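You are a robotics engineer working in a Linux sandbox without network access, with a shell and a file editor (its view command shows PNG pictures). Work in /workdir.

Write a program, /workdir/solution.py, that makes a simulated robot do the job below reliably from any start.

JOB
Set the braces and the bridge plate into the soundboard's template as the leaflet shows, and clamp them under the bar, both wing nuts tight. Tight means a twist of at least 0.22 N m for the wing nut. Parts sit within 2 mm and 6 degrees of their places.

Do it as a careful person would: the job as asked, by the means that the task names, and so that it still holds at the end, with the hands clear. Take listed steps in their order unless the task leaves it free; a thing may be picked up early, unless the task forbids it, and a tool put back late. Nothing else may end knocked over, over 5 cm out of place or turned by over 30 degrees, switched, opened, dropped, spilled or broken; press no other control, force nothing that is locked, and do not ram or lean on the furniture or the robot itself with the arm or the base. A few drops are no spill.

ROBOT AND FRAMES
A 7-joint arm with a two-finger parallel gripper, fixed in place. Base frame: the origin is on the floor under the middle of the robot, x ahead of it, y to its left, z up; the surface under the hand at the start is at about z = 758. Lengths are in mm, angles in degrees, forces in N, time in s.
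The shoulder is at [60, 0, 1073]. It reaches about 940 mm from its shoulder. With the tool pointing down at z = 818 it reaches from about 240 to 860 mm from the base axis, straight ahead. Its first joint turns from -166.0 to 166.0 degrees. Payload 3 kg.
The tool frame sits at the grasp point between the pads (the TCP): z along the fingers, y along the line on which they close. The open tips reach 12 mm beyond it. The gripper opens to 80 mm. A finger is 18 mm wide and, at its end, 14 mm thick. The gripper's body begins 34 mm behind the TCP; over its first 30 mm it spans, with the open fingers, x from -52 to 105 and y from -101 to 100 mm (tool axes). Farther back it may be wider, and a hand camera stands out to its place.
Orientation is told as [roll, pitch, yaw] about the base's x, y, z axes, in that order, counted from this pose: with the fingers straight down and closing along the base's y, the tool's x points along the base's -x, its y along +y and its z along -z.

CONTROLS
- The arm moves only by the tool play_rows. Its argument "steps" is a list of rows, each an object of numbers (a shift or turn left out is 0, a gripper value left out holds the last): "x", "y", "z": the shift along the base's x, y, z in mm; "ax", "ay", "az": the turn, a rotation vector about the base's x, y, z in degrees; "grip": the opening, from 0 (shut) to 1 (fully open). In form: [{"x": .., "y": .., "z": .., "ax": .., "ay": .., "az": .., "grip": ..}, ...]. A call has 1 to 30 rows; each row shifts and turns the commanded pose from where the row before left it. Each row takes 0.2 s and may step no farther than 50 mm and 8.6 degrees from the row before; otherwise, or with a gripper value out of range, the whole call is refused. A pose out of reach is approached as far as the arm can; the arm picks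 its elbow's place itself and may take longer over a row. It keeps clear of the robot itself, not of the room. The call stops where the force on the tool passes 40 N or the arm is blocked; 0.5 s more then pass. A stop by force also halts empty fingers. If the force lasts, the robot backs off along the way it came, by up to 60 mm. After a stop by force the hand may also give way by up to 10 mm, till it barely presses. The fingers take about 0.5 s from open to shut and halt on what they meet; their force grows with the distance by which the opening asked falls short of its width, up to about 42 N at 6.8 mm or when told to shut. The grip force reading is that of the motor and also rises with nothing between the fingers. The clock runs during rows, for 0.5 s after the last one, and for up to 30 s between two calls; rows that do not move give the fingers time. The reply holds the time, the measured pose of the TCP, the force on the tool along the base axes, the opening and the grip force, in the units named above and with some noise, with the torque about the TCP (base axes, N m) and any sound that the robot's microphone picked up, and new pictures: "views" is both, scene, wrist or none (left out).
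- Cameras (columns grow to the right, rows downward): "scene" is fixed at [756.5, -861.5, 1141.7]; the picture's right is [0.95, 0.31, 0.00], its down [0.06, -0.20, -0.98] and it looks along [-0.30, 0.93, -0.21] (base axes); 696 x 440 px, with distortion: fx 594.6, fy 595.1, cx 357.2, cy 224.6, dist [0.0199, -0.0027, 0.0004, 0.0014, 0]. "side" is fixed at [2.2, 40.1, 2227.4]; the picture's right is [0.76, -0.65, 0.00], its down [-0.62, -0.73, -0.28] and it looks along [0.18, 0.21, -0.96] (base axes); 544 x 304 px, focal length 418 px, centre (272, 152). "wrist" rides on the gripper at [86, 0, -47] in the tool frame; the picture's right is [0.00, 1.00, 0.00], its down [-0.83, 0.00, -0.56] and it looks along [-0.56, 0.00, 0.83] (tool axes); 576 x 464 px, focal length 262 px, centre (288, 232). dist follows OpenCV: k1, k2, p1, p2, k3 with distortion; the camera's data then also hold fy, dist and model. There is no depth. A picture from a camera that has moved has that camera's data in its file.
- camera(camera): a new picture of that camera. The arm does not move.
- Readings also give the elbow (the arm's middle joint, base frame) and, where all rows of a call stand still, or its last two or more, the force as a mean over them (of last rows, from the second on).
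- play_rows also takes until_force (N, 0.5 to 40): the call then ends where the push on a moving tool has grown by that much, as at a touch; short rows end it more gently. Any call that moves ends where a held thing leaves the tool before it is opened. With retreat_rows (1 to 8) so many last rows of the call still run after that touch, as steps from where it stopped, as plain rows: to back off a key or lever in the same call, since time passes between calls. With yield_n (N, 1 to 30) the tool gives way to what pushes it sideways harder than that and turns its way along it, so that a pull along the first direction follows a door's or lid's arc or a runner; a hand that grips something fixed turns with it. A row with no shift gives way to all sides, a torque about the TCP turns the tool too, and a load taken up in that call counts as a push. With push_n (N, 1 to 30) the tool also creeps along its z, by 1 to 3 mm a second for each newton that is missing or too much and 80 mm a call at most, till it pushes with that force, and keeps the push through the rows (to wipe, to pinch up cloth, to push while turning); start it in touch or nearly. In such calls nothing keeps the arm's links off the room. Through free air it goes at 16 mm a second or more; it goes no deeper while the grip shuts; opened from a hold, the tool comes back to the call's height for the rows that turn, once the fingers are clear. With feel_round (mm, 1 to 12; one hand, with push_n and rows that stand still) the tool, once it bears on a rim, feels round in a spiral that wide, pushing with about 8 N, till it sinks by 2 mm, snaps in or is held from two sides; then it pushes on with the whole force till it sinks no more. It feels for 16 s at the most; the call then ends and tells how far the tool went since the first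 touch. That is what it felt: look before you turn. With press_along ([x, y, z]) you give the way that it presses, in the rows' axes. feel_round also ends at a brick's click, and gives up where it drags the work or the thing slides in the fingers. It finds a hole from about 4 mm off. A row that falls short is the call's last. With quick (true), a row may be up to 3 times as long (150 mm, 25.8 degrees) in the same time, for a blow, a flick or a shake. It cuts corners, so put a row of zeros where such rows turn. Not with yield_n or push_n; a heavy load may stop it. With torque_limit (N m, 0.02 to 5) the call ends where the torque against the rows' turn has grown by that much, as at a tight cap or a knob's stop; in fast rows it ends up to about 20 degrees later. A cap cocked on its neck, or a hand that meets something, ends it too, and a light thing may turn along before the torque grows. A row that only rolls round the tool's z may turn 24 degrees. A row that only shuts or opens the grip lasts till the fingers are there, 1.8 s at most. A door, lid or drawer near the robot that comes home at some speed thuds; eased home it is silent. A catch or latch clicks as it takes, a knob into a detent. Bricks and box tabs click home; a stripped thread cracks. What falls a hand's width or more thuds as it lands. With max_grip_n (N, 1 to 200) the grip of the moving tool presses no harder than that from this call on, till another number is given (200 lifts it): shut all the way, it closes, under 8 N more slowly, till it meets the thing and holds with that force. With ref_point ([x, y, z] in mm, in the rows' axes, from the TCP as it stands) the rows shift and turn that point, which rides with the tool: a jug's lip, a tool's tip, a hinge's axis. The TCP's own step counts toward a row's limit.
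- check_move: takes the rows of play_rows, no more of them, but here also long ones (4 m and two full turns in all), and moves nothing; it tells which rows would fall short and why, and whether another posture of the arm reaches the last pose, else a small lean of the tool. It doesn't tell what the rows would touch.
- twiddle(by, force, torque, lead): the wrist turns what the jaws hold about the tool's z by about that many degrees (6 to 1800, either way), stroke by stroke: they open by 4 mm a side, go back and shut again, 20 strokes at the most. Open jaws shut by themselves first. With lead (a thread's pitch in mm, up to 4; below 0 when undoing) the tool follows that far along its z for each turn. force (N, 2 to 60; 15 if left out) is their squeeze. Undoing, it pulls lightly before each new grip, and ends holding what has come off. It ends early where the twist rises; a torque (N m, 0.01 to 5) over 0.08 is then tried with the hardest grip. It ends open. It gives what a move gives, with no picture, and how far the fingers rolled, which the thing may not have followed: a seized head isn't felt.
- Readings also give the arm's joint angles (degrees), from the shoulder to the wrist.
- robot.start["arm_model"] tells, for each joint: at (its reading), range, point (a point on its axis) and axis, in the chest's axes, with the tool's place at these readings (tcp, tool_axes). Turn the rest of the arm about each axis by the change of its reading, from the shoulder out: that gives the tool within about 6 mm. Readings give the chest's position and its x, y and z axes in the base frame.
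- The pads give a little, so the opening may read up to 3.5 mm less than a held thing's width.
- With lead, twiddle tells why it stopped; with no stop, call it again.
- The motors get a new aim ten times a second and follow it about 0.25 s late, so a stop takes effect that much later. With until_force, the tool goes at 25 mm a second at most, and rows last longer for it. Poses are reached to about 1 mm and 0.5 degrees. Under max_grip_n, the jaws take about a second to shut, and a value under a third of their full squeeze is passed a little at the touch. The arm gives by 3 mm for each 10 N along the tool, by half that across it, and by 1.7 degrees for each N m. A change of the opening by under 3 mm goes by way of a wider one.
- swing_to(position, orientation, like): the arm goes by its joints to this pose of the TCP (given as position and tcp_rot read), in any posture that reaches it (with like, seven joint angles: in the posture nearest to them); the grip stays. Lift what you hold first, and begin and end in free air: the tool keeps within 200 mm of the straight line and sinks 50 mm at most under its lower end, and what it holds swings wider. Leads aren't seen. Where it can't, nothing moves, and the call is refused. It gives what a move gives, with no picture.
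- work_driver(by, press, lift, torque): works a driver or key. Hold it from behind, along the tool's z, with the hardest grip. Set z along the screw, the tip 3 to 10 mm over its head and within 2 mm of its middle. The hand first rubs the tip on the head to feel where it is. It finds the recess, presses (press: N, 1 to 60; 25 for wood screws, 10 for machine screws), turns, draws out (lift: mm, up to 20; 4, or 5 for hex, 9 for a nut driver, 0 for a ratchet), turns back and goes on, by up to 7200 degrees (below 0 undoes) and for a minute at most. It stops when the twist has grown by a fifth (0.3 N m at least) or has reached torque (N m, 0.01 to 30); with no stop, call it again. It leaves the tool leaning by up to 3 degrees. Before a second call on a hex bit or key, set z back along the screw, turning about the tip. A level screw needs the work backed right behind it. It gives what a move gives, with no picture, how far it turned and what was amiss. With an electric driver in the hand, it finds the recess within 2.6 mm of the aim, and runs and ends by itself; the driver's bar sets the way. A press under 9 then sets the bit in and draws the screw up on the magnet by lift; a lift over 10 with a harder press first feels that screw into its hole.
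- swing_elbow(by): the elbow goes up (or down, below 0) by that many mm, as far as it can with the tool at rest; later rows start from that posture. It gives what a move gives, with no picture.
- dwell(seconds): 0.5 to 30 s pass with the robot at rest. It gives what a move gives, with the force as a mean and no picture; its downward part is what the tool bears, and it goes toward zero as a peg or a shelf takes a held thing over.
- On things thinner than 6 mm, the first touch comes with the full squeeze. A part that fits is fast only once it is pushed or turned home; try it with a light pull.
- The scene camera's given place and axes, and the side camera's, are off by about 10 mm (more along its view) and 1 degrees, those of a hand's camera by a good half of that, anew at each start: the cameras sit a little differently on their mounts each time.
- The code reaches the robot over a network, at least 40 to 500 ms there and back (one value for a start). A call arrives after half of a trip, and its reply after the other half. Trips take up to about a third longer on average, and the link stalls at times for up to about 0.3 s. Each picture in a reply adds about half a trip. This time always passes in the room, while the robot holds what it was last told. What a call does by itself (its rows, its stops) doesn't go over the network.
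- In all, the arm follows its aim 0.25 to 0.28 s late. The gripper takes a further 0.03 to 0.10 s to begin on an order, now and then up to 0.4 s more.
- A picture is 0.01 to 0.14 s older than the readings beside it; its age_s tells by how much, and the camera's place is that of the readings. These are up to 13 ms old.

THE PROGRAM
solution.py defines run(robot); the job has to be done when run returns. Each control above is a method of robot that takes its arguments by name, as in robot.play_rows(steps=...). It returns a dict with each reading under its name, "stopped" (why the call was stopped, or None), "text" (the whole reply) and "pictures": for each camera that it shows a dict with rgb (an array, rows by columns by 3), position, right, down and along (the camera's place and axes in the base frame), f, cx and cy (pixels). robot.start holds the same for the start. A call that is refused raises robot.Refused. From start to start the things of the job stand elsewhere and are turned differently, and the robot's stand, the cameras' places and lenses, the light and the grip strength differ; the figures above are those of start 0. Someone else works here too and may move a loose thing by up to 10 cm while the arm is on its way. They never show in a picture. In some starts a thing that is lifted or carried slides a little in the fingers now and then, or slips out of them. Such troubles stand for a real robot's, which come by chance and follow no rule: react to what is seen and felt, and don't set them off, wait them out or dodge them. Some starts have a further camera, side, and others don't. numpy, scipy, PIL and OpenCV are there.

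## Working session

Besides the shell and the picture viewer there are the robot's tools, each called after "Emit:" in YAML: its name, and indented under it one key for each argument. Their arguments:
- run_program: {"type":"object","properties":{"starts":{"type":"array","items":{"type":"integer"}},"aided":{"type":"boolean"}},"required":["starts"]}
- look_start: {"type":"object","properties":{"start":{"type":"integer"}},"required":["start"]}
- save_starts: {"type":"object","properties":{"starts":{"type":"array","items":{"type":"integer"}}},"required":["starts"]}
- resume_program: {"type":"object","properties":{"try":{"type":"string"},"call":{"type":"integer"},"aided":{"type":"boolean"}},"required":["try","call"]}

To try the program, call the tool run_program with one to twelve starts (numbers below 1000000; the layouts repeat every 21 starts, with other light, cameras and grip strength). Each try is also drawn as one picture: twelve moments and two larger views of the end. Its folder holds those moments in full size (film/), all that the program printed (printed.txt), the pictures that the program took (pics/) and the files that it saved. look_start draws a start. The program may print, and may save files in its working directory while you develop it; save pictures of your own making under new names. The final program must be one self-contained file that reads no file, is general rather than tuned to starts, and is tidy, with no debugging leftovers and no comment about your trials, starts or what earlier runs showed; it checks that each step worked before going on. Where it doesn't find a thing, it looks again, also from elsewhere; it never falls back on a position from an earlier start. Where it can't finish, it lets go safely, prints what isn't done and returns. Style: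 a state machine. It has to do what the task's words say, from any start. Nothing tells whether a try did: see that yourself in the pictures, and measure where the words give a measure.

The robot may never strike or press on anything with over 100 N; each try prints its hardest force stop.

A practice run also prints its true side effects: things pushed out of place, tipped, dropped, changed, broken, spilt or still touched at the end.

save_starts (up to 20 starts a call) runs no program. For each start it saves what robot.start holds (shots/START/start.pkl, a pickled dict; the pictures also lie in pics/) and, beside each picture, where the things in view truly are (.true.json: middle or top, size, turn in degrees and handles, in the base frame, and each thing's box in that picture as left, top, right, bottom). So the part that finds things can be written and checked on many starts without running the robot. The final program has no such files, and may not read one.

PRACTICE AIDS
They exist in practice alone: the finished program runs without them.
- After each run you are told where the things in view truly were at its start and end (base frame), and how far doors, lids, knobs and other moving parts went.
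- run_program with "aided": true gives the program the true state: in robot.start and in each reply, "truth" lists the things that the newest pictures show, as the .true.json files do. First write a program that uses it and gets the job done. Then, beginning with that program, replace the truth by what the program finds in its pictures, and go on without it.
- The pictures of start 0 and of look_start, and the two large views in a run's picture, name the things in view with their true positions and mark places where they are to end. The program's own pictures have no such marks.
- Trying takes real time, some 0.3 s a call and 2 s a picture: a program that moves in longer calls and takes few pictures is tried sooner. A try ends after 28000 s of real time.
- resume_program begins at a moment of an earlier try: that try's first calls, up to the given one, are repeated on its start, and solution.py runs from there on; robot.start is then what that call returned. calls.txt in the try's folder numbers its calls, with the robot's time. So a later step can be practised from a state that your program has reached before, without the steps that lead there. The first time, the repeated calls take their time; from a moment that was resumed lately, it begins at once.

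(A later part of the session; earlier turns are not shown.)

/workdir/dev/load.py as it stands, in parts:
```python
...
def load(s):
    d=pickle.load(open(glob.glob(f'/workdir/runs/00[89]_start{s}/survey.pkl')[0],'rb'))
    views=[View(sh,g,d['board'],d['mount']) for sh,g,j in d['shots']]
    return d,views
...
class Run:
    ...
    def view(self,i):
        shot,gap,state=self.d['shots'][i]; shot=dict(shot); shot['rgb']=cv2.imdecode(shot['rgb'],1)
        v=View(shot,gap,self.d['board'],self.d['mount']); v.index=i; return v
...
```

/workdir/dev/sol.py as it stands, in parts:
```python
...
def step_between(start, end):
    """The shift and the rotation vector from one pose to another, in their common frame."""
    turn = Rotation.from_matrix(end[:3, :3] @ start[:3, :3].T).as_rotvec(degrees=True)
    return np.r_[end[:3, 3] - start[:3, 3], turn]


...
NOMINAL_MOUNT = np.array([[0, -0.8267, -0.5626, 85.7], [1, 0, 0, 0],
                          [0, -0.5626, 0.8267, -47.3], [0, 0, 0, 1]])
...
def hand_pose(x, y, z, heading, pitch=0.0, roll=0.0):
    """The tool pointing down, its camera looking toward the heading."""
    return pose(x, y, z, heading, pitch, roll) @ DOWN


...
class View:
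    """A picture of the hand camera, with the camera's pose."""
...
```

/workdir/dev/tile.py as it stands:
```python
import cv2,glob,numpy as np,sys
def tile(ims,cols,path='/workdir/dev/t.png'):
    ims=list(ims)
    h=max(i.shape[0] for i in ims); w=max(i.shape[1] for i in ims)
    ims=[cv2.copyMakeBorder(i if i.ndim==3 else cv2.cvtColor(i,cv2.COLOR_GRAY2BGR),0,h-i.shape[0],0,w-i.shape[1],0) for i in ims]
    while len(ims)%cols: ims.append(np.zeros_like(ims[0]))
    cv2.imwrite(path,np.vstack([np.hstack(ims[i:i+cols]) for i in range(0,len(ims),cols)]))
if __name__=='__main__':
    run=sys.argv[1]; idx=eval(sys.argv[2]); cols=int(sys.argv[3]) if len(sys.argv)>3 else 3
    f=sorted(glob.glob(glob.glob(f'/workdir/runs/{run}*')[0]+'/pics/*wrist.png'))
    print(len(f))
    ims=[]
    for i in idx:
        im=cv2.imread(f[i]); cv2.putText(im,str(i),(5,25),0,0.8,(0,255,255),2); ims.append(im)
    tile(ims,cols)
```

View /workdir/dev/t.png

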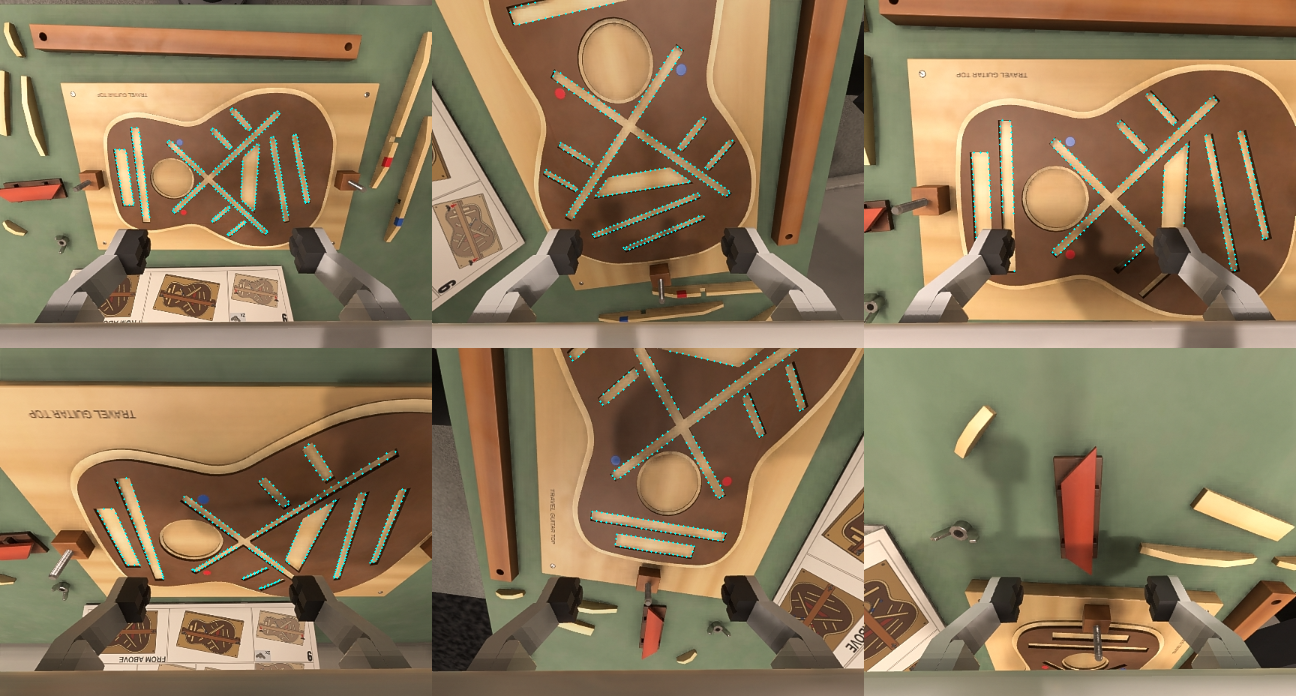

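```bash
cd /workdir/dev && python3 - <<'E'
from load import *
out=[]
for f in glob.glob('/workdir/shots/*/start.pkl'):
    s=int(f.split('/')[-2]); d=pickle.load(open(f,'rb')); v=View(d['pictures']['wrist'],80,np.eye(4),NOMINAL_MOUNT)
    rp=hand_pose(*d['position'],*d['tcp_rot'][::-1]); m=inv(rp)@v.tool_in_base@NOMINAL_MOUNT
    out.append((s,*step_between(NOMINAL_MOUNT,m)))
out=np.array(sorted(out)); print(out[:,1:].mean(0).round(2),out[:,1:].std(0).round(2),abs(out[:,1:]).max(0).round(2))
print(out[np.argsort(-norm(out[:,1:4],axis=1))[:6]].round(2))
print([k for k in d]); print([l for l in d['text'].split('\n') if 'wrist' in l and 'rides' in l]); print({k:v for k,v in d['pictures']['wrist'].items() if k!='rgb'})
R=Run('040_start33')
J=open(R.dir+'/joints.txt').read().split('\n')
print(J[0]); print(J[1]); print(J[2]); 
for i in (0,1,2): print(R.view(i).tool_in_base[:3,3].round(1))
E
sed -n 1,6p ../runs/040_start33/pics/$(ls ../runs/040_start33/pics | head -1) | cut -c1-300 | strings | head -3
```

```text
[ 0.06  0.1   0.17 -0.01  0.02 -0.01] [0.74 0.6  0.71 0.06 0.05 0.05] [4.9  1.2  7.3  0.16 0.17 0.12]
[[ 1.48e+02 -4.90e+00  5.70e-01  7.30e+00 -2.00e-02  8.00e-02 -3.00e-02]
 [ 1.06e+02 -1.90e+00 -7.00e-01  2.70e+00  1.00e-02  9.00e-02  6.00e-02]
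 [ 1.35e+02  1.10e+00  6.00e-01  5.00e-01  4.00e-02 -4.00e-02 -6.00e-02]
 [ 1.66e+02  1.20e+00 -4.00e-01  1.00e-01 -5.00e-02  1.00e-01 -3.00e-02]
 [ 1.13e+02  0.00e+00 -1.20e+00  2.00e-01 -9.00e-02 -6.00e-02  1.00e-02]
 [ 1.12e+02  1.10e+00 -3.00e-01  4.00e-01  6.00e-02  2.00e-02 -6.00e-02]]
['stopped', 'text', 'clock', 'position', 'tcp_rot', 'contact_force', 'torque', 'finger_gap', 'grip_force', 'joint angles', 'elbow', 'chest position', 'chest axes', 'pictures', 'arm_model']
[]
{'position': array([ 243.3, -357.6, 1101.3]), 'right': array([ 6.e-04,  1.e+00, -1.e-04]), 'down': array([ 8.266e-01, -5.000e-04,  5.627e-01]), 'along': array([ 5.627e-01, -4.000e-04, -8.266e-01]), 'f': 261.7, 'cx': 288.0, 'cy': 232.0, 'age_s': 0.029}
3.4 calibrate [31.5, 6.9, 20.2, 122.5, -0.9, 66.1, 6.7] [143.6, 81.3, 1375.5] [368.6, 391.9, 977.3] 45.7
5.4 calibrate [31.5, 6.8, 20.2, 122.6, -0.8, 66.1, 6.7] [143.3, 85.6, 1381.8] [368.7, 391.8, 977.3] 45.6
8.6 calibrate [31.6, 14.6, 25.1, 128.7, -22.5, 43.9, -52.4] [172.9, 111.2, 1360.3] [363.3, 429.1, 896.3] 125.7
[ 424.4   86.2 1058.4]
[371.5 393.7 968.4]
[361.9 432.1 887.6]bash: strings: command not found
```

Emit:
save_starts:
  starts: [33]

```text
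shots/33: start.pkl, pics/000_scene.true.json, pics/000_wrist.true.json, pics/000_side.true.json
```

```bash
cd /workdir/dev && python3 - <<'E'
from load import *
import re
num=lambda s:[float(x) for x in re.findall(r'-?\d+\.?\d*(?:e-?\d+)?',s)]
for n in ('040_start31','040_start33','040_start34'):
    R=Run(n); J=[l for l in open(R.dir+'/joints.txt').read().split('\n') if l]
    P=np.array([num(l.split('] [')[2])[:3] for l in J]); k=0; rows=[]; tt=[]
    for i in range(1,min(40,len(R.d['shots']))):
        v=R.view(i); T=v.tool_in_base
        near=np.flatnonzero(norm(P[k:]-T[:3,3],axis=1)<(12 if '33' in n else 3))+k
        j=near[0]
        while j+1 in near: j+=1
        k=j+1; e=T[:3,3]-P[j]; rows.append(e); tt.append(e@v.camera[:3,:3]@np.eye(3) if 0 else e@(T@NOMINAL_MOUNT)[:3,:3])
    rows=np.array(rows); tt=np.array(tt)
    print(n,'base',rows.mean(0).round(2),rows.std(0).round(2),'cam',tt.mean(0).round(2),tt.std(0).round(2)); print(rows[:8].round(1).tolist())
d=pickle.load(open('/workdir/shots/33/start.pkl','rb'))
v=View(d['pictures']['wrist'],80,np.eye(4),NOMINAL_MOUNT); rp=hand_pose(*d['position'],*d['tcp_rot'][::-1]); print((inv(rp)@v.tool_in_base@NOMINAL_MOUNT)[:3,3])
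print(d['text'][:900])
E
```

```text
040_start31 base [ 0.56 -0.52 -0.06] [0.16 0.15 0.17] cam [-0.37 -0.25 -0.08] [0.5  0.4  0.22]
[[0.7, -0.4, 0.3], [0.6, -0.3, -0.1], [0.6, -0.6, -0.0], [0.7, -0.8, 0.1], [0.6, -0.5, -0.1], [0.4, -0.7, -0.1], [0.6, -0.7, 0.0], [0.5, -0.2, 0.2]]
040_start33 base [ 1.94  2.06 -8.79] [2.43 1.03 0.5 ] cam [-0.55 -0.04  9.59] [0.27 0.44 0.27]
[[2.8, 1.9, -8.9], [-1.6, 2.7, -8.8], [1.4, 0.2, -9.3], [5.4, 4.5, -6.8], [4.0, -2.4, -8.8], [3.0, 2.2, -9.0], [3.2, 1.9, -9.0], [4.0, 1.4, -9.1]]
040_start34 base [-0.82 -0.52 -0.12] [0.18 0.18 0.17] cam [ 0.42 -0.4  -0.08] [0.38 0.66 0.38]
[[-0.7, -0.6, -0.1], [-0.7, -0.5, 0.1], [-0.8, -0.3, 0.2], [-0.8, -0.3, -0.3], [-0.6, -0.5, 0.0], [-1.1, -0.4, -0.3], [-0.9, -0.2, -0.3], [-1.1, -0.4, -0.0]]
[ 79.8  -0.4 -39.1]
clock: 0.0
position: [418.5, 86.6, 1066.6]
tcp_rot: [0.0, 0.0, 0.0]
contact_force: [0.6, -0.4, 0.8]
torque: [0.04, -0.02, -0.01]
finger_gap: 80.0
grip_force: 0.0
joint angles: [12.9, -31.7, 0.7, 150.3, 0.4, 61.3, 13.2]
elbow: [-35.2, -21.5, 1385.0]
chest position: [-0.1, -0.0, 1073.1]
chest axes: [[1.0, 0.0, 0.0], [0.0, 1.0, 0.0], [0.0, 0.0, 1.0]]
```

```bash
cd /workdir && ls && wc -l dev/src/* && cat dev/src/10_model.py dev/src/20_view.py
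```

```text
dev
pics
runs
shots
solution.py
start0
  288 dev/src/10_model.py
  239 dev/src/20_view.py
  291 dev/src/30_fit.py
   95 dev/src/35_trace.py
  395 dev/src/40_plan.py
  132 dev/src/50_arm.py
  522 dev/src/60_job.py
 1962 total
"""Dry fit of a soundboard: set the bridge plate and the braces, then clamp them under the bar.

Lengths are in mm and angles in degrees. Poses are 4 x 4 matrices. Once the hand camera is
calibrated they are given in the board frame: its origin lies on the bench under the middle of
the work board, x points to the neck end, y to the side of the red dot, and z up.
"""
from collections import namedtuple
from contextlib import suppress
from dataclasses import dataclass
from functools import cache, cached_property
from itertools import product

import cv2
import numpy as np
from numpy.linalg import inv, norm
from scipy.ndimage import gaussian_filter1d, map_coordinates
from scipy.optimize import least_squares
from scipy.spatial.transform import Rotation


class Trouble(Exception):
    """A step did not work."""


# ---------------------------------------------------------------------------- geometry

def pose(x=0.0, y=0.0, z=0.0, yaw=0.0, pitch=0.0, roll=0.0):
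    matrix = np.eye(4)
    matrix[:3, :3] = Rotation.from_euler('xyz', [roll, pitch, yaw], degrees=True).as_matrix()
    matrix[:3, 3] = x, y, z
    return matrix


def motion(step):
    """The pose of a shift and a rotation vector, given as six numbers."""
    matrix = np.eye(4)
    matrix[:3, :3] = Rotation.from_rotvec(step[3:], degrees=True).as_matrix()
    matrix[:3, 3] = step[:3]
    return matrix


def step_between(start, end):
    """The shift and the rotation vector from one pose to another, in their common frame."""
    turn = Rotation.from_matrix(end[:3, :3] @ start[:3, :3].T).as_rotvec(degrees=True)
    return np.r_[end[:3, 3] - start[:3, 3], turn]


def stepped(start, step):
    """The inverse of step_between."""
    end = motion(step)
    end[:3, :3] = end[:3, :3] @ start[:3, :3]
    end[:3, 3] += start[:3, 3]
    return end


def raised(start, height):
    return pose(z=height) @ start


def apply(matrix, points):
    return np.asarray(points, float) @ matrix[:3, :3].T + matrix[:3, 3]


def bearing(vector):
    return float(np.degrees(np.arctan2(vector[1], vector[0])))


def wrap(angle):
    return (angle + 180) % 360 - 180


def rectangle(length, width):
    return np.array([[-1, -1], [1, -1], [1, 1], [-1, 1]]) * [length / 2, width / 2]


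def circle(radius, corners):
    angles = np.arange(corners) * 2 * np.pi / corners
    return radius * np.c_[np.cos(angles), np.sin(angles)]


def at_height(points, z):
    return np.c_[points, np.broadcast_to(z, len(points))]


def lattice(xs, ys, zs, spacing):
    """Points that fill a box."""
    axes = [np.linspace(low, high, int(np.ceil((high - low) / spacing)) + 1)
            for low, high in (xs, ys, zs)]
    return np.stack(np.meshgrid(*axes), -1).reshape(-1, 3)


class Prism:
    """A convex polygon drawn out along a vector."""

    def __init__(self, polygon, extent):
        polygon = np.asarray(polygon, float)
        n = len(polygon)
        self.corners = np.r_[polygon, polygon + extent]
        faces = [range(n), range(n, 2 * n)]
        faces += [(i, (i + 1) % n, n + (i + 1) % n, n + i) for i in range(n)]
        self.faces = [self.corners[list(face)] for face in faces]
        normals = []
        for face in self.faces:
            normal = np.cross(face[1] - face[0], face[2] - face[1])
            outward = np.sign(normal @ (face.mean(0) - self.corners.mean(0)))
            normals.append(normal * outward / norm(normal))
        self.normals = np.array(normals)
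        # Each edge: its two corners and its two faces.
        self.edges = [edge for i in range(n) for edge in (
            (i, (i + 1) % n, 0, 2 + i), (n + i, n + (i + 1) % n, 1, 2 + i),
            (i, n + i, 2 + i, 2 + (i - 1) % n))]


def slab(outline, bottom, top):
    return Prism(at_height(outline, bottom), (0, 0, top - bottom))


def upright(profile, width):
    """A prism whose profile stands in the x-z plane."""
    return Prism([(x, -width / 2, z) for x, z in profile], (0, width, 0))


# ---------------------------------------------------------------------------- the kit

@dataclass(frozen=True, eq=False)
class Kind:
    """A kind of part. Its frame: x along its length, the origin in the middle of its underside."""
    name: str
    length: float
    width: float
    height: float
    solids: tuple
    colour: str = 'spruce'
    mark: str = None
    toppled_from: 'Kind' = None

    def top(self, x):
        """Its height at x along its length."""
        if self.colour != 'spruce' or self.toppled_from:
            return self.height
        half = self.length / 2
        return float(np.interp(abs(x), [half - taper(self.length), half], [self.height, BRACE_END]))


def taper(length):
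    return min(38.0, 0.3 * length)


def brace_profile(length, height):
    end, flat = length / 2, length / 2 - taper(length)
    return np.array([(-end, 0), (end, 0), (end, BRACE_END), (flat, height), (-flat, height),
                     (-end, BRACE_END)])


def brace(name, length, width, height, mark=None):
    solids = [upright(brace_profile(length, height), width)]
    if mark:
        solids.append(slab(rectangle(16, width) + (MARK_X, 0), height - 6, height))
    return Kind(name, length, width, height, tuple(solids), mark=mark)


@cache
def postures(kind):
    """A kind, and for a tall brace also that brace on its side (its foot toward -y) and on its back."""
    if kind.colour != 'spruce' or kind.width > kind.height:
        return [kind]
    name, length, width, height = kind.name, kind.length, kind.width, kind.height
    on_side = slab(brace_profile(length, height) - (0, height / 2), 0, width)
    on_back = upright((0, height) - brace_profile(length, height), width)
    return [kind, Kind(name, length, height, width, (on_side,), toppled_from=kind),
            Kind(name, length, width, height, (on_back,), toppled_from=kind)]


def plate_outline(margin=0.0):
    long, short = 60 + margin * 2.41, 36 + margin * 0.41
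    return np.array([(-long, -12 - margin), (long, -12 - margin),
                     (short, 12 + margin), (-short, 12 + margin)])


def wing(side):
    return upright([(side * x, z) for x, z in
                    [(7, 1), (11, 3), (19.5, 13), (19, 19.5), (14.5, 20), (7, 10)]], 3)


BRACE_END = 7.0
MARK_X, NOTCH_X = 66.0, 30.0
HUB_HEIGHT = 10.0
RED = brace('red-marked cross brace', 230, 8, 16, 'red')
BLUE = brace('blue-marked cross brace', 230, 8, 16, 'blue')
SHOULDER = brace('wide shoulder brace', 160, 12, 16)
LONG_BAR = brace('long tone bar', 150, 8, 16)
SHORT_BAR = brace('short tone bar', 118, 8, 16)
GRAFT = brace('flat neck graft', 96, 18, 9)
FINGER = brace('finger brace', 40, 7, 13)
PLATE = Kind('bridge plate', 120, 24, 5, (slab(plate_outline(), 0, 5),), 'red')
CLAMP = Kind('clamp bar', 434, 28, 18, (slab(rectangle(434, 28), 0, 18),), 'brown')
NUT = Kind('wing nut', 39, 16, 20, (slab(circle(8, 12), 0, HUB_HEIGHT), wing(1), wing(-1)), 'steel')
REST = Kind('bridge plate rest', 100, 36, 14,
            (slab(rectangle(100, 36), 0, 4),
             *(slab(rectangle(5, 28) + (x, 0), 4, 14) for x in (-26, 26))), 'brown')

LEAFLET_SLOPE = 0.51
BOARD_TOP, SLOT_FLOOR, TEMPLATE_TOP, BLOCK_TOP, STUD_TOP = 18.0, 20.5, 24.0, 36.2, 68.0
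SLOT_PLAY = 0.5
STUD_X = (-202.0, 202.0)
BOARD_SIZE = (450, 284)
FIXTURE = [slab(rectangle(*BOARD_SIZE), 0, BOARD_TOP),
           *(slab(rectangle(24, 28) + (x, 0), BOARD_TOP, BLOCK_TOP) for x in STUD_X),
           *(slab(circle(4, 8) + (x, 0), BLOCK_TOP, STUD_TOP) for x in STUD_X)]
HALF_TEMPLATE = np.array([(-175, 30), (-171, 60), (-150, 99), (-120, 122), (-90, 129), (-50, 127), (-25, 117),
                          (25, 87), (48, 82), (120, 96), (148, 89), (166, 71), (174, 35)])
TEMPLATE = np.r_[HALF_TEMPLATE, HALF_TEMPLATE[::-1] * (1, -1)]
SOUND_HOLE = circle(34, 24) + (76, 0)
THREAD_PITCH = 1.25
DOTS = {'red': np.array([60, 59.5, TEMPLATE_TOP]), 'blue': np.array([60, -59.5, TEMPLATE_TOP])}
CROSSING = np.array([18.05, 0.0])

# The leaflet's order. Within its last step for braces the low graft goes first, since a finger
# does not fit between the two.
SLOTS = [
    (PLATE, pose(-48, 0, SLOT_FLOOR, -90)),
    (RED, pose(-3.16, -21.21, SLOT_FLOOR, 45)),
    (BLUE, pose(-3.16, 21.21, SLOT_FLOOR, -45)),
    (LONG_BAR, pose(-98, 6, SLOT_FLOOR, -75)),
    (SHORT_BAR, pose(-130, -14, SLOT_FLOOR, -72)),
    (FINGER, pose(-30.7, 92.7, SLOT_FLOOR, 45)),
    (FINGER, pose(-2.44, 64.43, SLOT_FLOOR, 45)),
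    (FINGER, pose(-30.7, -92.7, SLOT_FLOOR, -45)),
    (FINGER, pose(-2.44, -64.43, SLOT_FLOOR, -45)),
    (GRAFT, pose(153.1, 0, SLOT_FLOOR, 90)),
    (SHOULDER, pose(126.1, 0, SLOT_FLOOR, 90)),
]
CLAMP_SEAT = pose(z=BLOCK_TOP)


@dataclass(eq=False)
class Thing:
    """A part as it was last seen."""
    kind: Kind
    pose: np.ndarray

    @property
    def corners(self):
        return [apply(self.pose, solid.corners) for solid in self.kind.solids]

    @property
    def stance(self):
        """Its pose without any tilt about its length, as it will be between the pads."""
        return pose(*self.pose[:3, 3], bearing(self.pose[:3, 0]), -np.degrees(np.arcsin(self.pose[2, 0])))

    @property
    def underside(self):
        x, y = self.kind.length / 2, self.kind.width / 2
        return apply(self.pose, lattice((-x, x), (-y, y), (0, 0), 4))


# ---------------------------------------------------------------------------- the hand

DOWN = np.diag([-1.0, 1.0, -1.0, 1.0])
NOMINAL_MOUNT = np.array([[0, -0.8267, -0.5626, 85.7], [1, 0, 0, 0],
                          [0, -0.5626, 0.8267, -47.3], [0, 0, 0, 1]])
FULL_GAP = 80.0
TIP = 12.2
PAD_HALF_WIDTH = 9.0
# Sections of a finger: z, its inner and its outer face from the pad, and half of its width.
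FINGER_LEVELS = [(TIP, 0, 14, 9), (-7, 0, 15, 9), (-26, 4, 28, 11), (-45, 0, 28, 12)]


def hand_pose(x, y, z, heading, pitch=0.0, roll=0.0):
    """The tool pointing down, its camera looking toward the heading."""
    return pose(x, y, z, heading, pitch, roll) @ DOWN


def heading_and_lean(tool):
    """Splits a tool pose into a turn about the vertical and a lean (a rotation vector)."""
    axis = np.cross([0, 0, -1.0], tool[:3, 2])
    lean = axis / max(norm(axis), 1e-9) * np.degrees(np.arccos(np.clip(-tool[2, 2], -1, 1)))
    level = Rotation.from_rotvec(-lean, degrees=True).apply(-tool[:3, 0])
    return bearing(level), lean


def finger_blocks(gap):
    """Convex pieces that enclose the two fingers, as corner points in the tool frame."""
    return [np.array([(sx * half, side * (gap / 2 + y), z) for z, inner, outer, half in pair
                      for y in (inner, outer) for sx in (-1, 1)])
            for side in (-1, 1) for pair in zip(FINGER_LEVELS, FINGER_LEVELS[1:])]


# ---------------------------------------------------------------------------- pictures

class View:
    """A picture of the hand camera, with the camera's pose."""

    def __init__(self, shot, gap, board, mount):
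        self.rgb = np.ascontiguousarray(shot['rgb'])
        self.focal = np.array([shot['f'], shot.get('fy', shot['f'])], float)
        self.centre = np.array([shot['cx'], shot['cy']], float) - 0.5
        self.lens = np.c_[np.r_[np.diag(self.focal), [[0, 0]]], np.r_[self.centre, 1]]
        if np.any(shot.get('dist', 0)):
            self.rgb = cv2.undistort(self.rgb, self.lens, np.array(shot['dist'], float))
        reported = np.eye(4)
        axes = np.c_[shot['right'], shot['down'], shot['along']]
        reported[:3, :3] = Rotation.from_matrix(axes).as_matrix()
        reported[:3, 3] = shot['position']
        self.tool_in_base = reported @ inv(NOMINAL_MOUNT)
        self.gap = gap
        self.locate(board, mount)

    def locate(self, board, mount):
        self.tool = inv(board) @ self.tool_in_base
        self.camera = self.tool @ mount
        self.eye = self.camera[:3, 3]
        for name in ('open_area', 'fixture', 'tint', 'bare'):
            self.__dict__.pop(name, None)

    def project(self, points):
        local = (np.asarray(points, float) - self.eye) @ self.camera[:3, :3]
        return local[..., :2] / np.maximum(local[..., 2:], 1e-3) * self.focal + self.centre

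    def ground(self, pixel, z):
        """The point at height z that a pixel shows."""
        ray = self.camera[:3, :3] @ np.r_[(pixel - self.centre) / self.focal, 1]
        return self.eye + ray * (z - self.eye[2]) / min(ray[2], -1e-3)

    def silhouette(self, point_sets, grow=0):
        """The mask of the convex hulls of some sets of points."""
        mask = np.zeros(self.rgb.shape[:2], np.uint8)
        for points in point_sets:
            depth = (points - self.eye) @ self.camera[:3, 2]
            if depth.max() < 10:
                continue
            near, far = points[depth < 10], points[depth >= 10]
            cuts = [a + (b - a) * (10 - da) / (db - da) for a, da in zip(near, depth[depth < 10])
                    for b, db in zip(far, depth[depth >= 10])]
            pixels = self.project(np.array([*far, *cuts]))
            hull = cv2.convexHull(np.round(pixels * 8).astype(np.int32))
            cv2.fillConvexPoly(mask, hull, 1, shift=3)
        return grown(mask, grow)

    @cached_property
    def open_area(self):
        """The pixels that the hand itself does not cover."""
        blocks = finger_blocks(self.gap) + [lattice((-32, 32), (-100, 100), (-60, -34), 200)]
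        area = ~self.silhouette([apply(self.tool, block) for block in blocks], 3)
        area[:3] = area[-3:] = area[:, :3] = area[:, -3:] = False
        return area

    @cached_property
    def lab(self):
        return cv2.cvtColor(self.rgb.astype(np.float32) / 255, cv2.COLOR_RGB2Lab)

    @cached_property
    def log_rgb(self):
        return np.log(cv2.GaussianBlur(self.rgb.astype(np.float32), (0, 0), 0.6) + 12)

    @cached_property
    def fixture(self):
        """The pixels of the work board and its studs."""
        return self.silhouette([solid.corners for solid in FIXTURE], 2)

    @cached_property
    def tint(self):
        """How much redder, and how much bluer, each pixel is than the green bench."""
        chroma = self.log_rgb[..., [0, 2]] - self.log_rgb[..., [1]]
        bench = self.silhouette([lattice((-540, 540), (-220, 260), (0, 0), 2000)])
        samples = chroma[bench & self.open_area & ~self.fixture]
        if len(samples) < 500:
            return np.ones_like(chroma)
        tone = np.median(samples[samples[:, 0] <= np.median(samples[:, 0])], axis=0)
        return chroma - np.median(samples[norm(samples - tone, axis=1) < 0.08], axis=0)

    @cached_property
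    def bare(self):
        """The pixels that show the bare bench."""
        green = (np.abs(self.tint[..., 0]) < 0.075) & (np.abs(self.tint[..., 1]) < 0.1)
        green &= self.log_rgb[..., 0] < np.log(250 + 12)    # overexposed wood has the bench's tint
        light = self.log_rgb[..., 1]
        usual = (cv2.blur(light * green, (15, 15)) /
                 np.maximum(cv2.blur(green.astype(np.float32), (15, 15)), 1e-3))
        return green & (np.abs(light - usual) < 0.2)

    def shows(self, points, area=None):
        return sample(self.open_area if area is None else area, self.project(points))


def grown(mask, radius):
    """A mask dilated by a radius in pixels, or eroded if the radius is negative."""
    kernel = cv2.getStructuringElement(cv2.MORPH_ELLIPSE, (2 * abs(radius) + 1,) * 2)
    return (cv2.dilate if radius >= 0 else cv2.erode)(mask.astype(np.uint8), kernel).astype(bool)


def sample(image, pixels):
    """The image's values at the nearest pixels; zero outside of it."""
    columns, rows = np.moveaxis(np.round(np.clip(pixels, -1, 1e4)).astype(int), -1, 0)
    inside = (columns >= 0) & (columns < image.shape[1]) & (rows >= 0) & (rows < image.shape[0])
    values = image[rows * inside, columns * inside]
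    values[~inside] = 0
    return values


def find_edges(view, pixels, normals, reach, brighter=False):
    """Looks for an edge along each normal. Returns its pixel and its strength (0: none)."""
    offsets = np.arange(-reach - 2, reach + 2.01, 0.25)
    along = normals[:, ::-1] * [1, -1]
    line = pixels[:, None] + normals[:, None] * offsets[:, None]
    spots = np.stack([line + side * along[:, None] for side in (-0.7, 0.7)])
    spots = np.moveaxis(spots[..., ::-1], -1, 0)
    slopes = []
    for channel, weight in enumerate((1,) if brighter else (1, 2, 2)):
        profile = map_coordinates(view.lab[..., channel], spots, order=1, mode='nearest').mean(0)
        slopes.append(4 * weight * gaussian_filter1d(profile, 2.5, axis=1, order=1))
    slope = slopes[0] if brighter else norm(slopes, axis=0)
    middle = slope[:, 8:-8]
    peaks = (middle >= slope[:, 7:-9]) & (middle > slope[:, 9:-7]) & (middle > 0)
    merit = peaks * np.sqrt(np.abs(middle)) * np.exp(-0.5 * (offsets[8:-8] / reach) ** 2)
    best, rows = merit.argmax(1) + 8, np.arange(len(pixels))
    before, at, after = (slope[rows, best + k] for k in (-1, 0, 1))
    fine = np.clip(0.5 * (before - after) / np.minimum(before - 2 * at + after, -1e-6), -1, 1)
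    found = pixels + normals * (offsets[best] + 0.25 * fine)[:, None]
    return found, np.where(merit.max(1) > 0, at, 0)


def image_normals(view, points, tangents, inward):
    """Unit normals of projected edges, on the side where the inward vectors point."""
    pixels = view.project(points)
    along = view.project(points + 0.1 * tangents) - pixels
    normals = along[:, ::-1] * [-1, 1] / np.maximum(norm(along, axis=1, keepdims=True), 1e-9)
    side = np.sum(normals * (view.project(points + 0.1 * inward) - pixels), axis=1)
    return pixels, normals * np.where(side < 0, -1, 1)[:, None]


# ---------------------------------------------------------------------------- the template

def coloured_spots(view, colour):
    """Pixels of small spots that are redder or bluer than what lies round them."""
    red, green, blue = np.moveaxis(view.log_rgb, -1, 0)
    tint = red - green if colour == 'red' else blue - red
    kernel = cv2.getStructuringElement(cv2.MORPH_RECT, (31, 31))
    excess = cv2.morphologyEx(tint, cv2.MORPH_TOPHAT, kernel)
    strong = (excess > 0.3) & (tint > (0.5 if colour == 'red' else 0.05)) & view.open_area
    strong &= view.lab[..., 0] > 18
    count, _, stats, centres = cv2.connectedComponentsWithStats(strong.astype(np.uint8))
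    return [centres[i] for i in range(1, count)
            if 8 <= stats[i, 4] <= 700 and max(stats[i, 2:4]) <= 2.5 * min(stats[i, 2:4])]


def slot_rims():
    """Points along the slots' outlines, with tangents and normals that point into the slots."""
    points, tangents = [], []
    for kind, seat in SLOTS:
        outline = (plate_outline(SLOT_PLAY) if kind is PLATE else
                   rectangle(kind.length + 2 * SLOT_PLAY, kind.width + 2 * SLOT_PLAY))
        outline = apply(seat, at_height(outline, 0))
        for a, b in zip(outline, np.roll(outline, -1, 0)):
            length = norm(b - a)
            margin = 2.5 if length < 20 else 6
            for s in np.linspace(margin, length - margin, max(2, int(length / 6))):
                points.append(a + (b - a) * s / length)
                tangents.append((b - a) / length)
    points, tangents = np.array(points), np.array(tangents)
    keep = norm(points[:, :2] - CROSSING, axis=1) > 13
    return points[keep], tangents[keep], np.cross([0, 0, 1], tangents[keep])


def match_template(view, reach):
    """Finds the borders of the slots' pale floors. Returns points, normals, pixels and a share."""
    points, tangents, inward = slot_rims()
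    wall_seen = np.sum((view.eye - points) * inward, axis=1) > 0
    points[:, 2] = np.where(wall_seen, SLOT_FLOOR, TEMPLATE_TOP)
    seen = view.shows(points)
    pixels, normals = image_normals(view, points[seen], tangents[seen], inward[seen])
    found, strength = find_edges(view, pixels, normals, reach, brighter=True)
    good = strength > 4
    return points[seen][good], normals[good], found[good], good.sum() / max(seen.sum(), 100)


def spot_board(view):
    """The board's pose from a pair of dots whose surroundings match the template, or None."""
    best, best_share = None, 0.45
    for red, blue in product(coloured_spots(view, 'red'), coloured_spots(view, 'blue')):
        drop = 100 * norm(DOTS['red'] - DOTS['blue']) / max(
            norm(view.ground(red, view.eye[2] - 100) - view.ground(blue, view.eye[2] - 100)), 1e-3)
        if not 680 < view.eye[2] - drop < 850:
            continue
        a, b = (view.ground(pixel, view.eye[2] - drop) for pixel in (red, blue))
        board = pose(*a, bearing(a - b) - 90) @ pose(*-DOTS['red'])
        view.locate(board, NOMINAL_MOUNT)
        share = match_template(view, 2.5)[3]
        view.locate(np.eye(4), NOMINAL_MOUNT)
        if share > best_share:
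            best, best_share = board, share
    return best


def calibrate(views, board):
    """Finds the board's pose and the camera's true mount from several views of the template."""
    def unpack(x):
        return board @ pose(*x[:4]), NOMINAL_MOUNT @ motion(x[4:])

    def misfit(x, matches):
        new_board, mount = unpack(x)
        errors = [x[4:] / [300, 300, 300, 30, 30, 30]]
        for view, points, normals, pixels in matches:
            view.locate(new_board, mount)
            errors.append(np.sum((view.project(points) - pixels) * normals, axis=1))
        return np.concatenate(errors)

    matches = []
    for view, (colour, dot) in product(views, DOTS.items()):
        expected = view.project(dot)
        spot = min(coloured_spots(view, colour), key=lambda p: norm(p - expected), default=None)
        if spot is not None and norm(spot - expected) < 70:
            matches.append((view, np.array([dot, dot]), np.eye(2), np.array([spot, spot])))
    if len(matches) < 6:
        raise Trouble('the dots on the template are not seen')
    x = least_squares(misfit, np.zeros(10), args=(matches,), loss='soft_l1').x
    for reach in (3, 2, 1.5):
        for view in views:
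            view.locate(*unpack(x))
        matches = [(view, *match_template(view, reach)[:3]) for view in views]
        x = least_squares(misfit, x, args=(matches,), loss='cauchy', f_scale=0.3).x
    errors = np.abs(misfit(x, matches))
    if np.sum(errors < 0.6) < 100 * len(views):
        raise Trouble('the template does not match the pictures')
    return unpack(x)
```

```bash
cd /workdir && cat dev/src/50_arm.py
```

```text
# ---------------------------------------------------------------------------- the arm

FELL_SHORT = 'out of reach, approached as far as the arm can'


class Arm:
    """Moves the tool to poses in the board frame and takes pictures."""

    def __init__(self, robot):
        self.robot = robot
        self.reading = robot.start
        self.board, self.mount = np.eye(4), NOMINAL_MOUNT
        self.bias = np.zeros(6)
        self.first_view = self.view_of(robot.start)
        self.aim = self.tool
        model = robot.start['arm_model']
        self.shoulder_in_base = np.add(robot.start['chest position'], model['point'][0])

    def read_pose(self):
        return hand_pose(*self.reading['position'], *self.reading['tcp_rot'][::-1])

    @property
    def tool(self):
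        """The measured pose of the tool, in agreement with the camera's poses."""
        return inv(self.board) @ stepped(self.read_pose(), self.bias)

    @property
    def shoulder(self):
        return apply(inv(self.board), self.shoulder_in_base)

    @property
    def gap(self):
        return self.reading['finger_gap']

    @property
    def force(self):
        """The force on the tool in the board's axes."""
        return self.board[:3, :3].T @ self.reading.get('mean force', self.reading['contact_force'])

    def adopt(self, board, mount):
        self.aim = inv(board) @ self.board @ self.aim
        self.board, self.mount = board, mount

    def view_of(self, reply):
        view = View(reply['pictures']['wrist'], self.gap, self.board, self.mount)
        self.bias = step_between(self.read_pose(), view.tool_in_base)
        return view

    def look(self):
        """Lets the arm come to rest and takes a picture."""
        self.play([self.aim], views='wrist')
        return self.view_of(self.reading)

    def rows(self, path, gaps=None):
        rows = []
        for i, (start, end) in enumerate(zip([self.aim, *path], path)):
            step = step_between(self.board @ start, self.board @ end)
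            rows.append(dict(zip(('x', 'y', 'z', 'ax', 'ay', 'az'), map(float, step))))
            if gaps is not None and i < len(gaps) and gaps[i] is not None:
                rows[-1]['grip'] = float(np.clip(gaps[i] / FULL_GAP, 0, 1))
        return rows

    def play(self, path, gaps=None, **options):
        """Goes through poses, one in each row. Returns why it stopped early, or None."""
        rows = self.rows(path, gaps)
        for first in range(0, len(rows), 30):
            self.reading = self.robot.play_rows(steps=rows[first:first + 30], **options)
            stopped = self.reading['stopped'] or self.reading.get(FELL_SHORT)
            if stopped:
                self.aim = self.tool
                if 'left the tool' in stopped:
                    raise Trouble('the part has left the hand')
                return stopped
        self.aim = self.tool if 'push_n' in options else path[-1]
        return None

    def follow(self, path, gaps=None, **options):
        stopped = self.play(path, gaps, **options)
        if stopped:
            raise Trouble(f'the arm was stopped ({stopped})')

    def raise_elbow(self):
        """Left alone, the elbow drifts to one side until the first joint runs out of travel."""
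        if abs(self.reading['joint angles'][2]) > 20:
            self.reading = self.robot.swing_elbow(by=300)
            self.aim = self.tool

    def unwind(self, place):
        """Takes an arm that is wound up back to its plain posture, at a place high in the air."""
        if abs(self.reading['joint angles'][2]) > 70:
            high = raised(self.aim, max(place[2, 3] - self.aim[2, 3], 0))
            self.play(line(self.aim, high) + arc(high, place, self.shoulder))
            position, orientation = self.reading['position'], self.reading['tcp_rot']
            like = [bearing(position - self.shoulder_in_base), 10, 0, 110, 0, 60, -45]
            with suppress(self.robot.Refused):
                self.reading = self.robot.swing_to(position=position, orientation=orientation, like=like)
            self.aim = self.tool

    def set_gap(self, gap):
        self.follow([self.aim], [gap])

    def rise(self, height):
        self.follow(line(self.aim, raised(self.aim, height), 15))

    def correct(self, goal, tolerance):
        """Makes up for the error with which the free arm has come to rest at a goal."""
        for bound in tolerance * np.array([1, 2, 3]):
            error = step_between(self.tool, goal)
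            if norm(error[:3]) < bound and norm(error[3:]) < bound / 2:
                return
            self.aim = self.tool
            if self.play([*line(self.aim, goal, 3), goal], until_force=5):
                return

    def lower(self, z, force, pace=1.5):
        """Goes straight down to a height. Tells whether it touched something on the way."""
        goal = raised(self.aim, z - self.tool[2, 3])
        return self.play(line(self.aim, goal, pace), until_force=force) is not None

    def press(self, path, force, **options):
        """Goes through poses while pushing straight down. Returns why it stopped early, or None."""
        return self.play(path, push_n=force, press_along=[0, 0, -1], **options)

    def twist(self):
        """The torque against a clockwise turn, as a mean of some readings."""
        torques = []
        for _ in range(3):
            self.follow([self.aim])
            torques.append(self.reading['torque'][2])
        return np.mean(torques)
```

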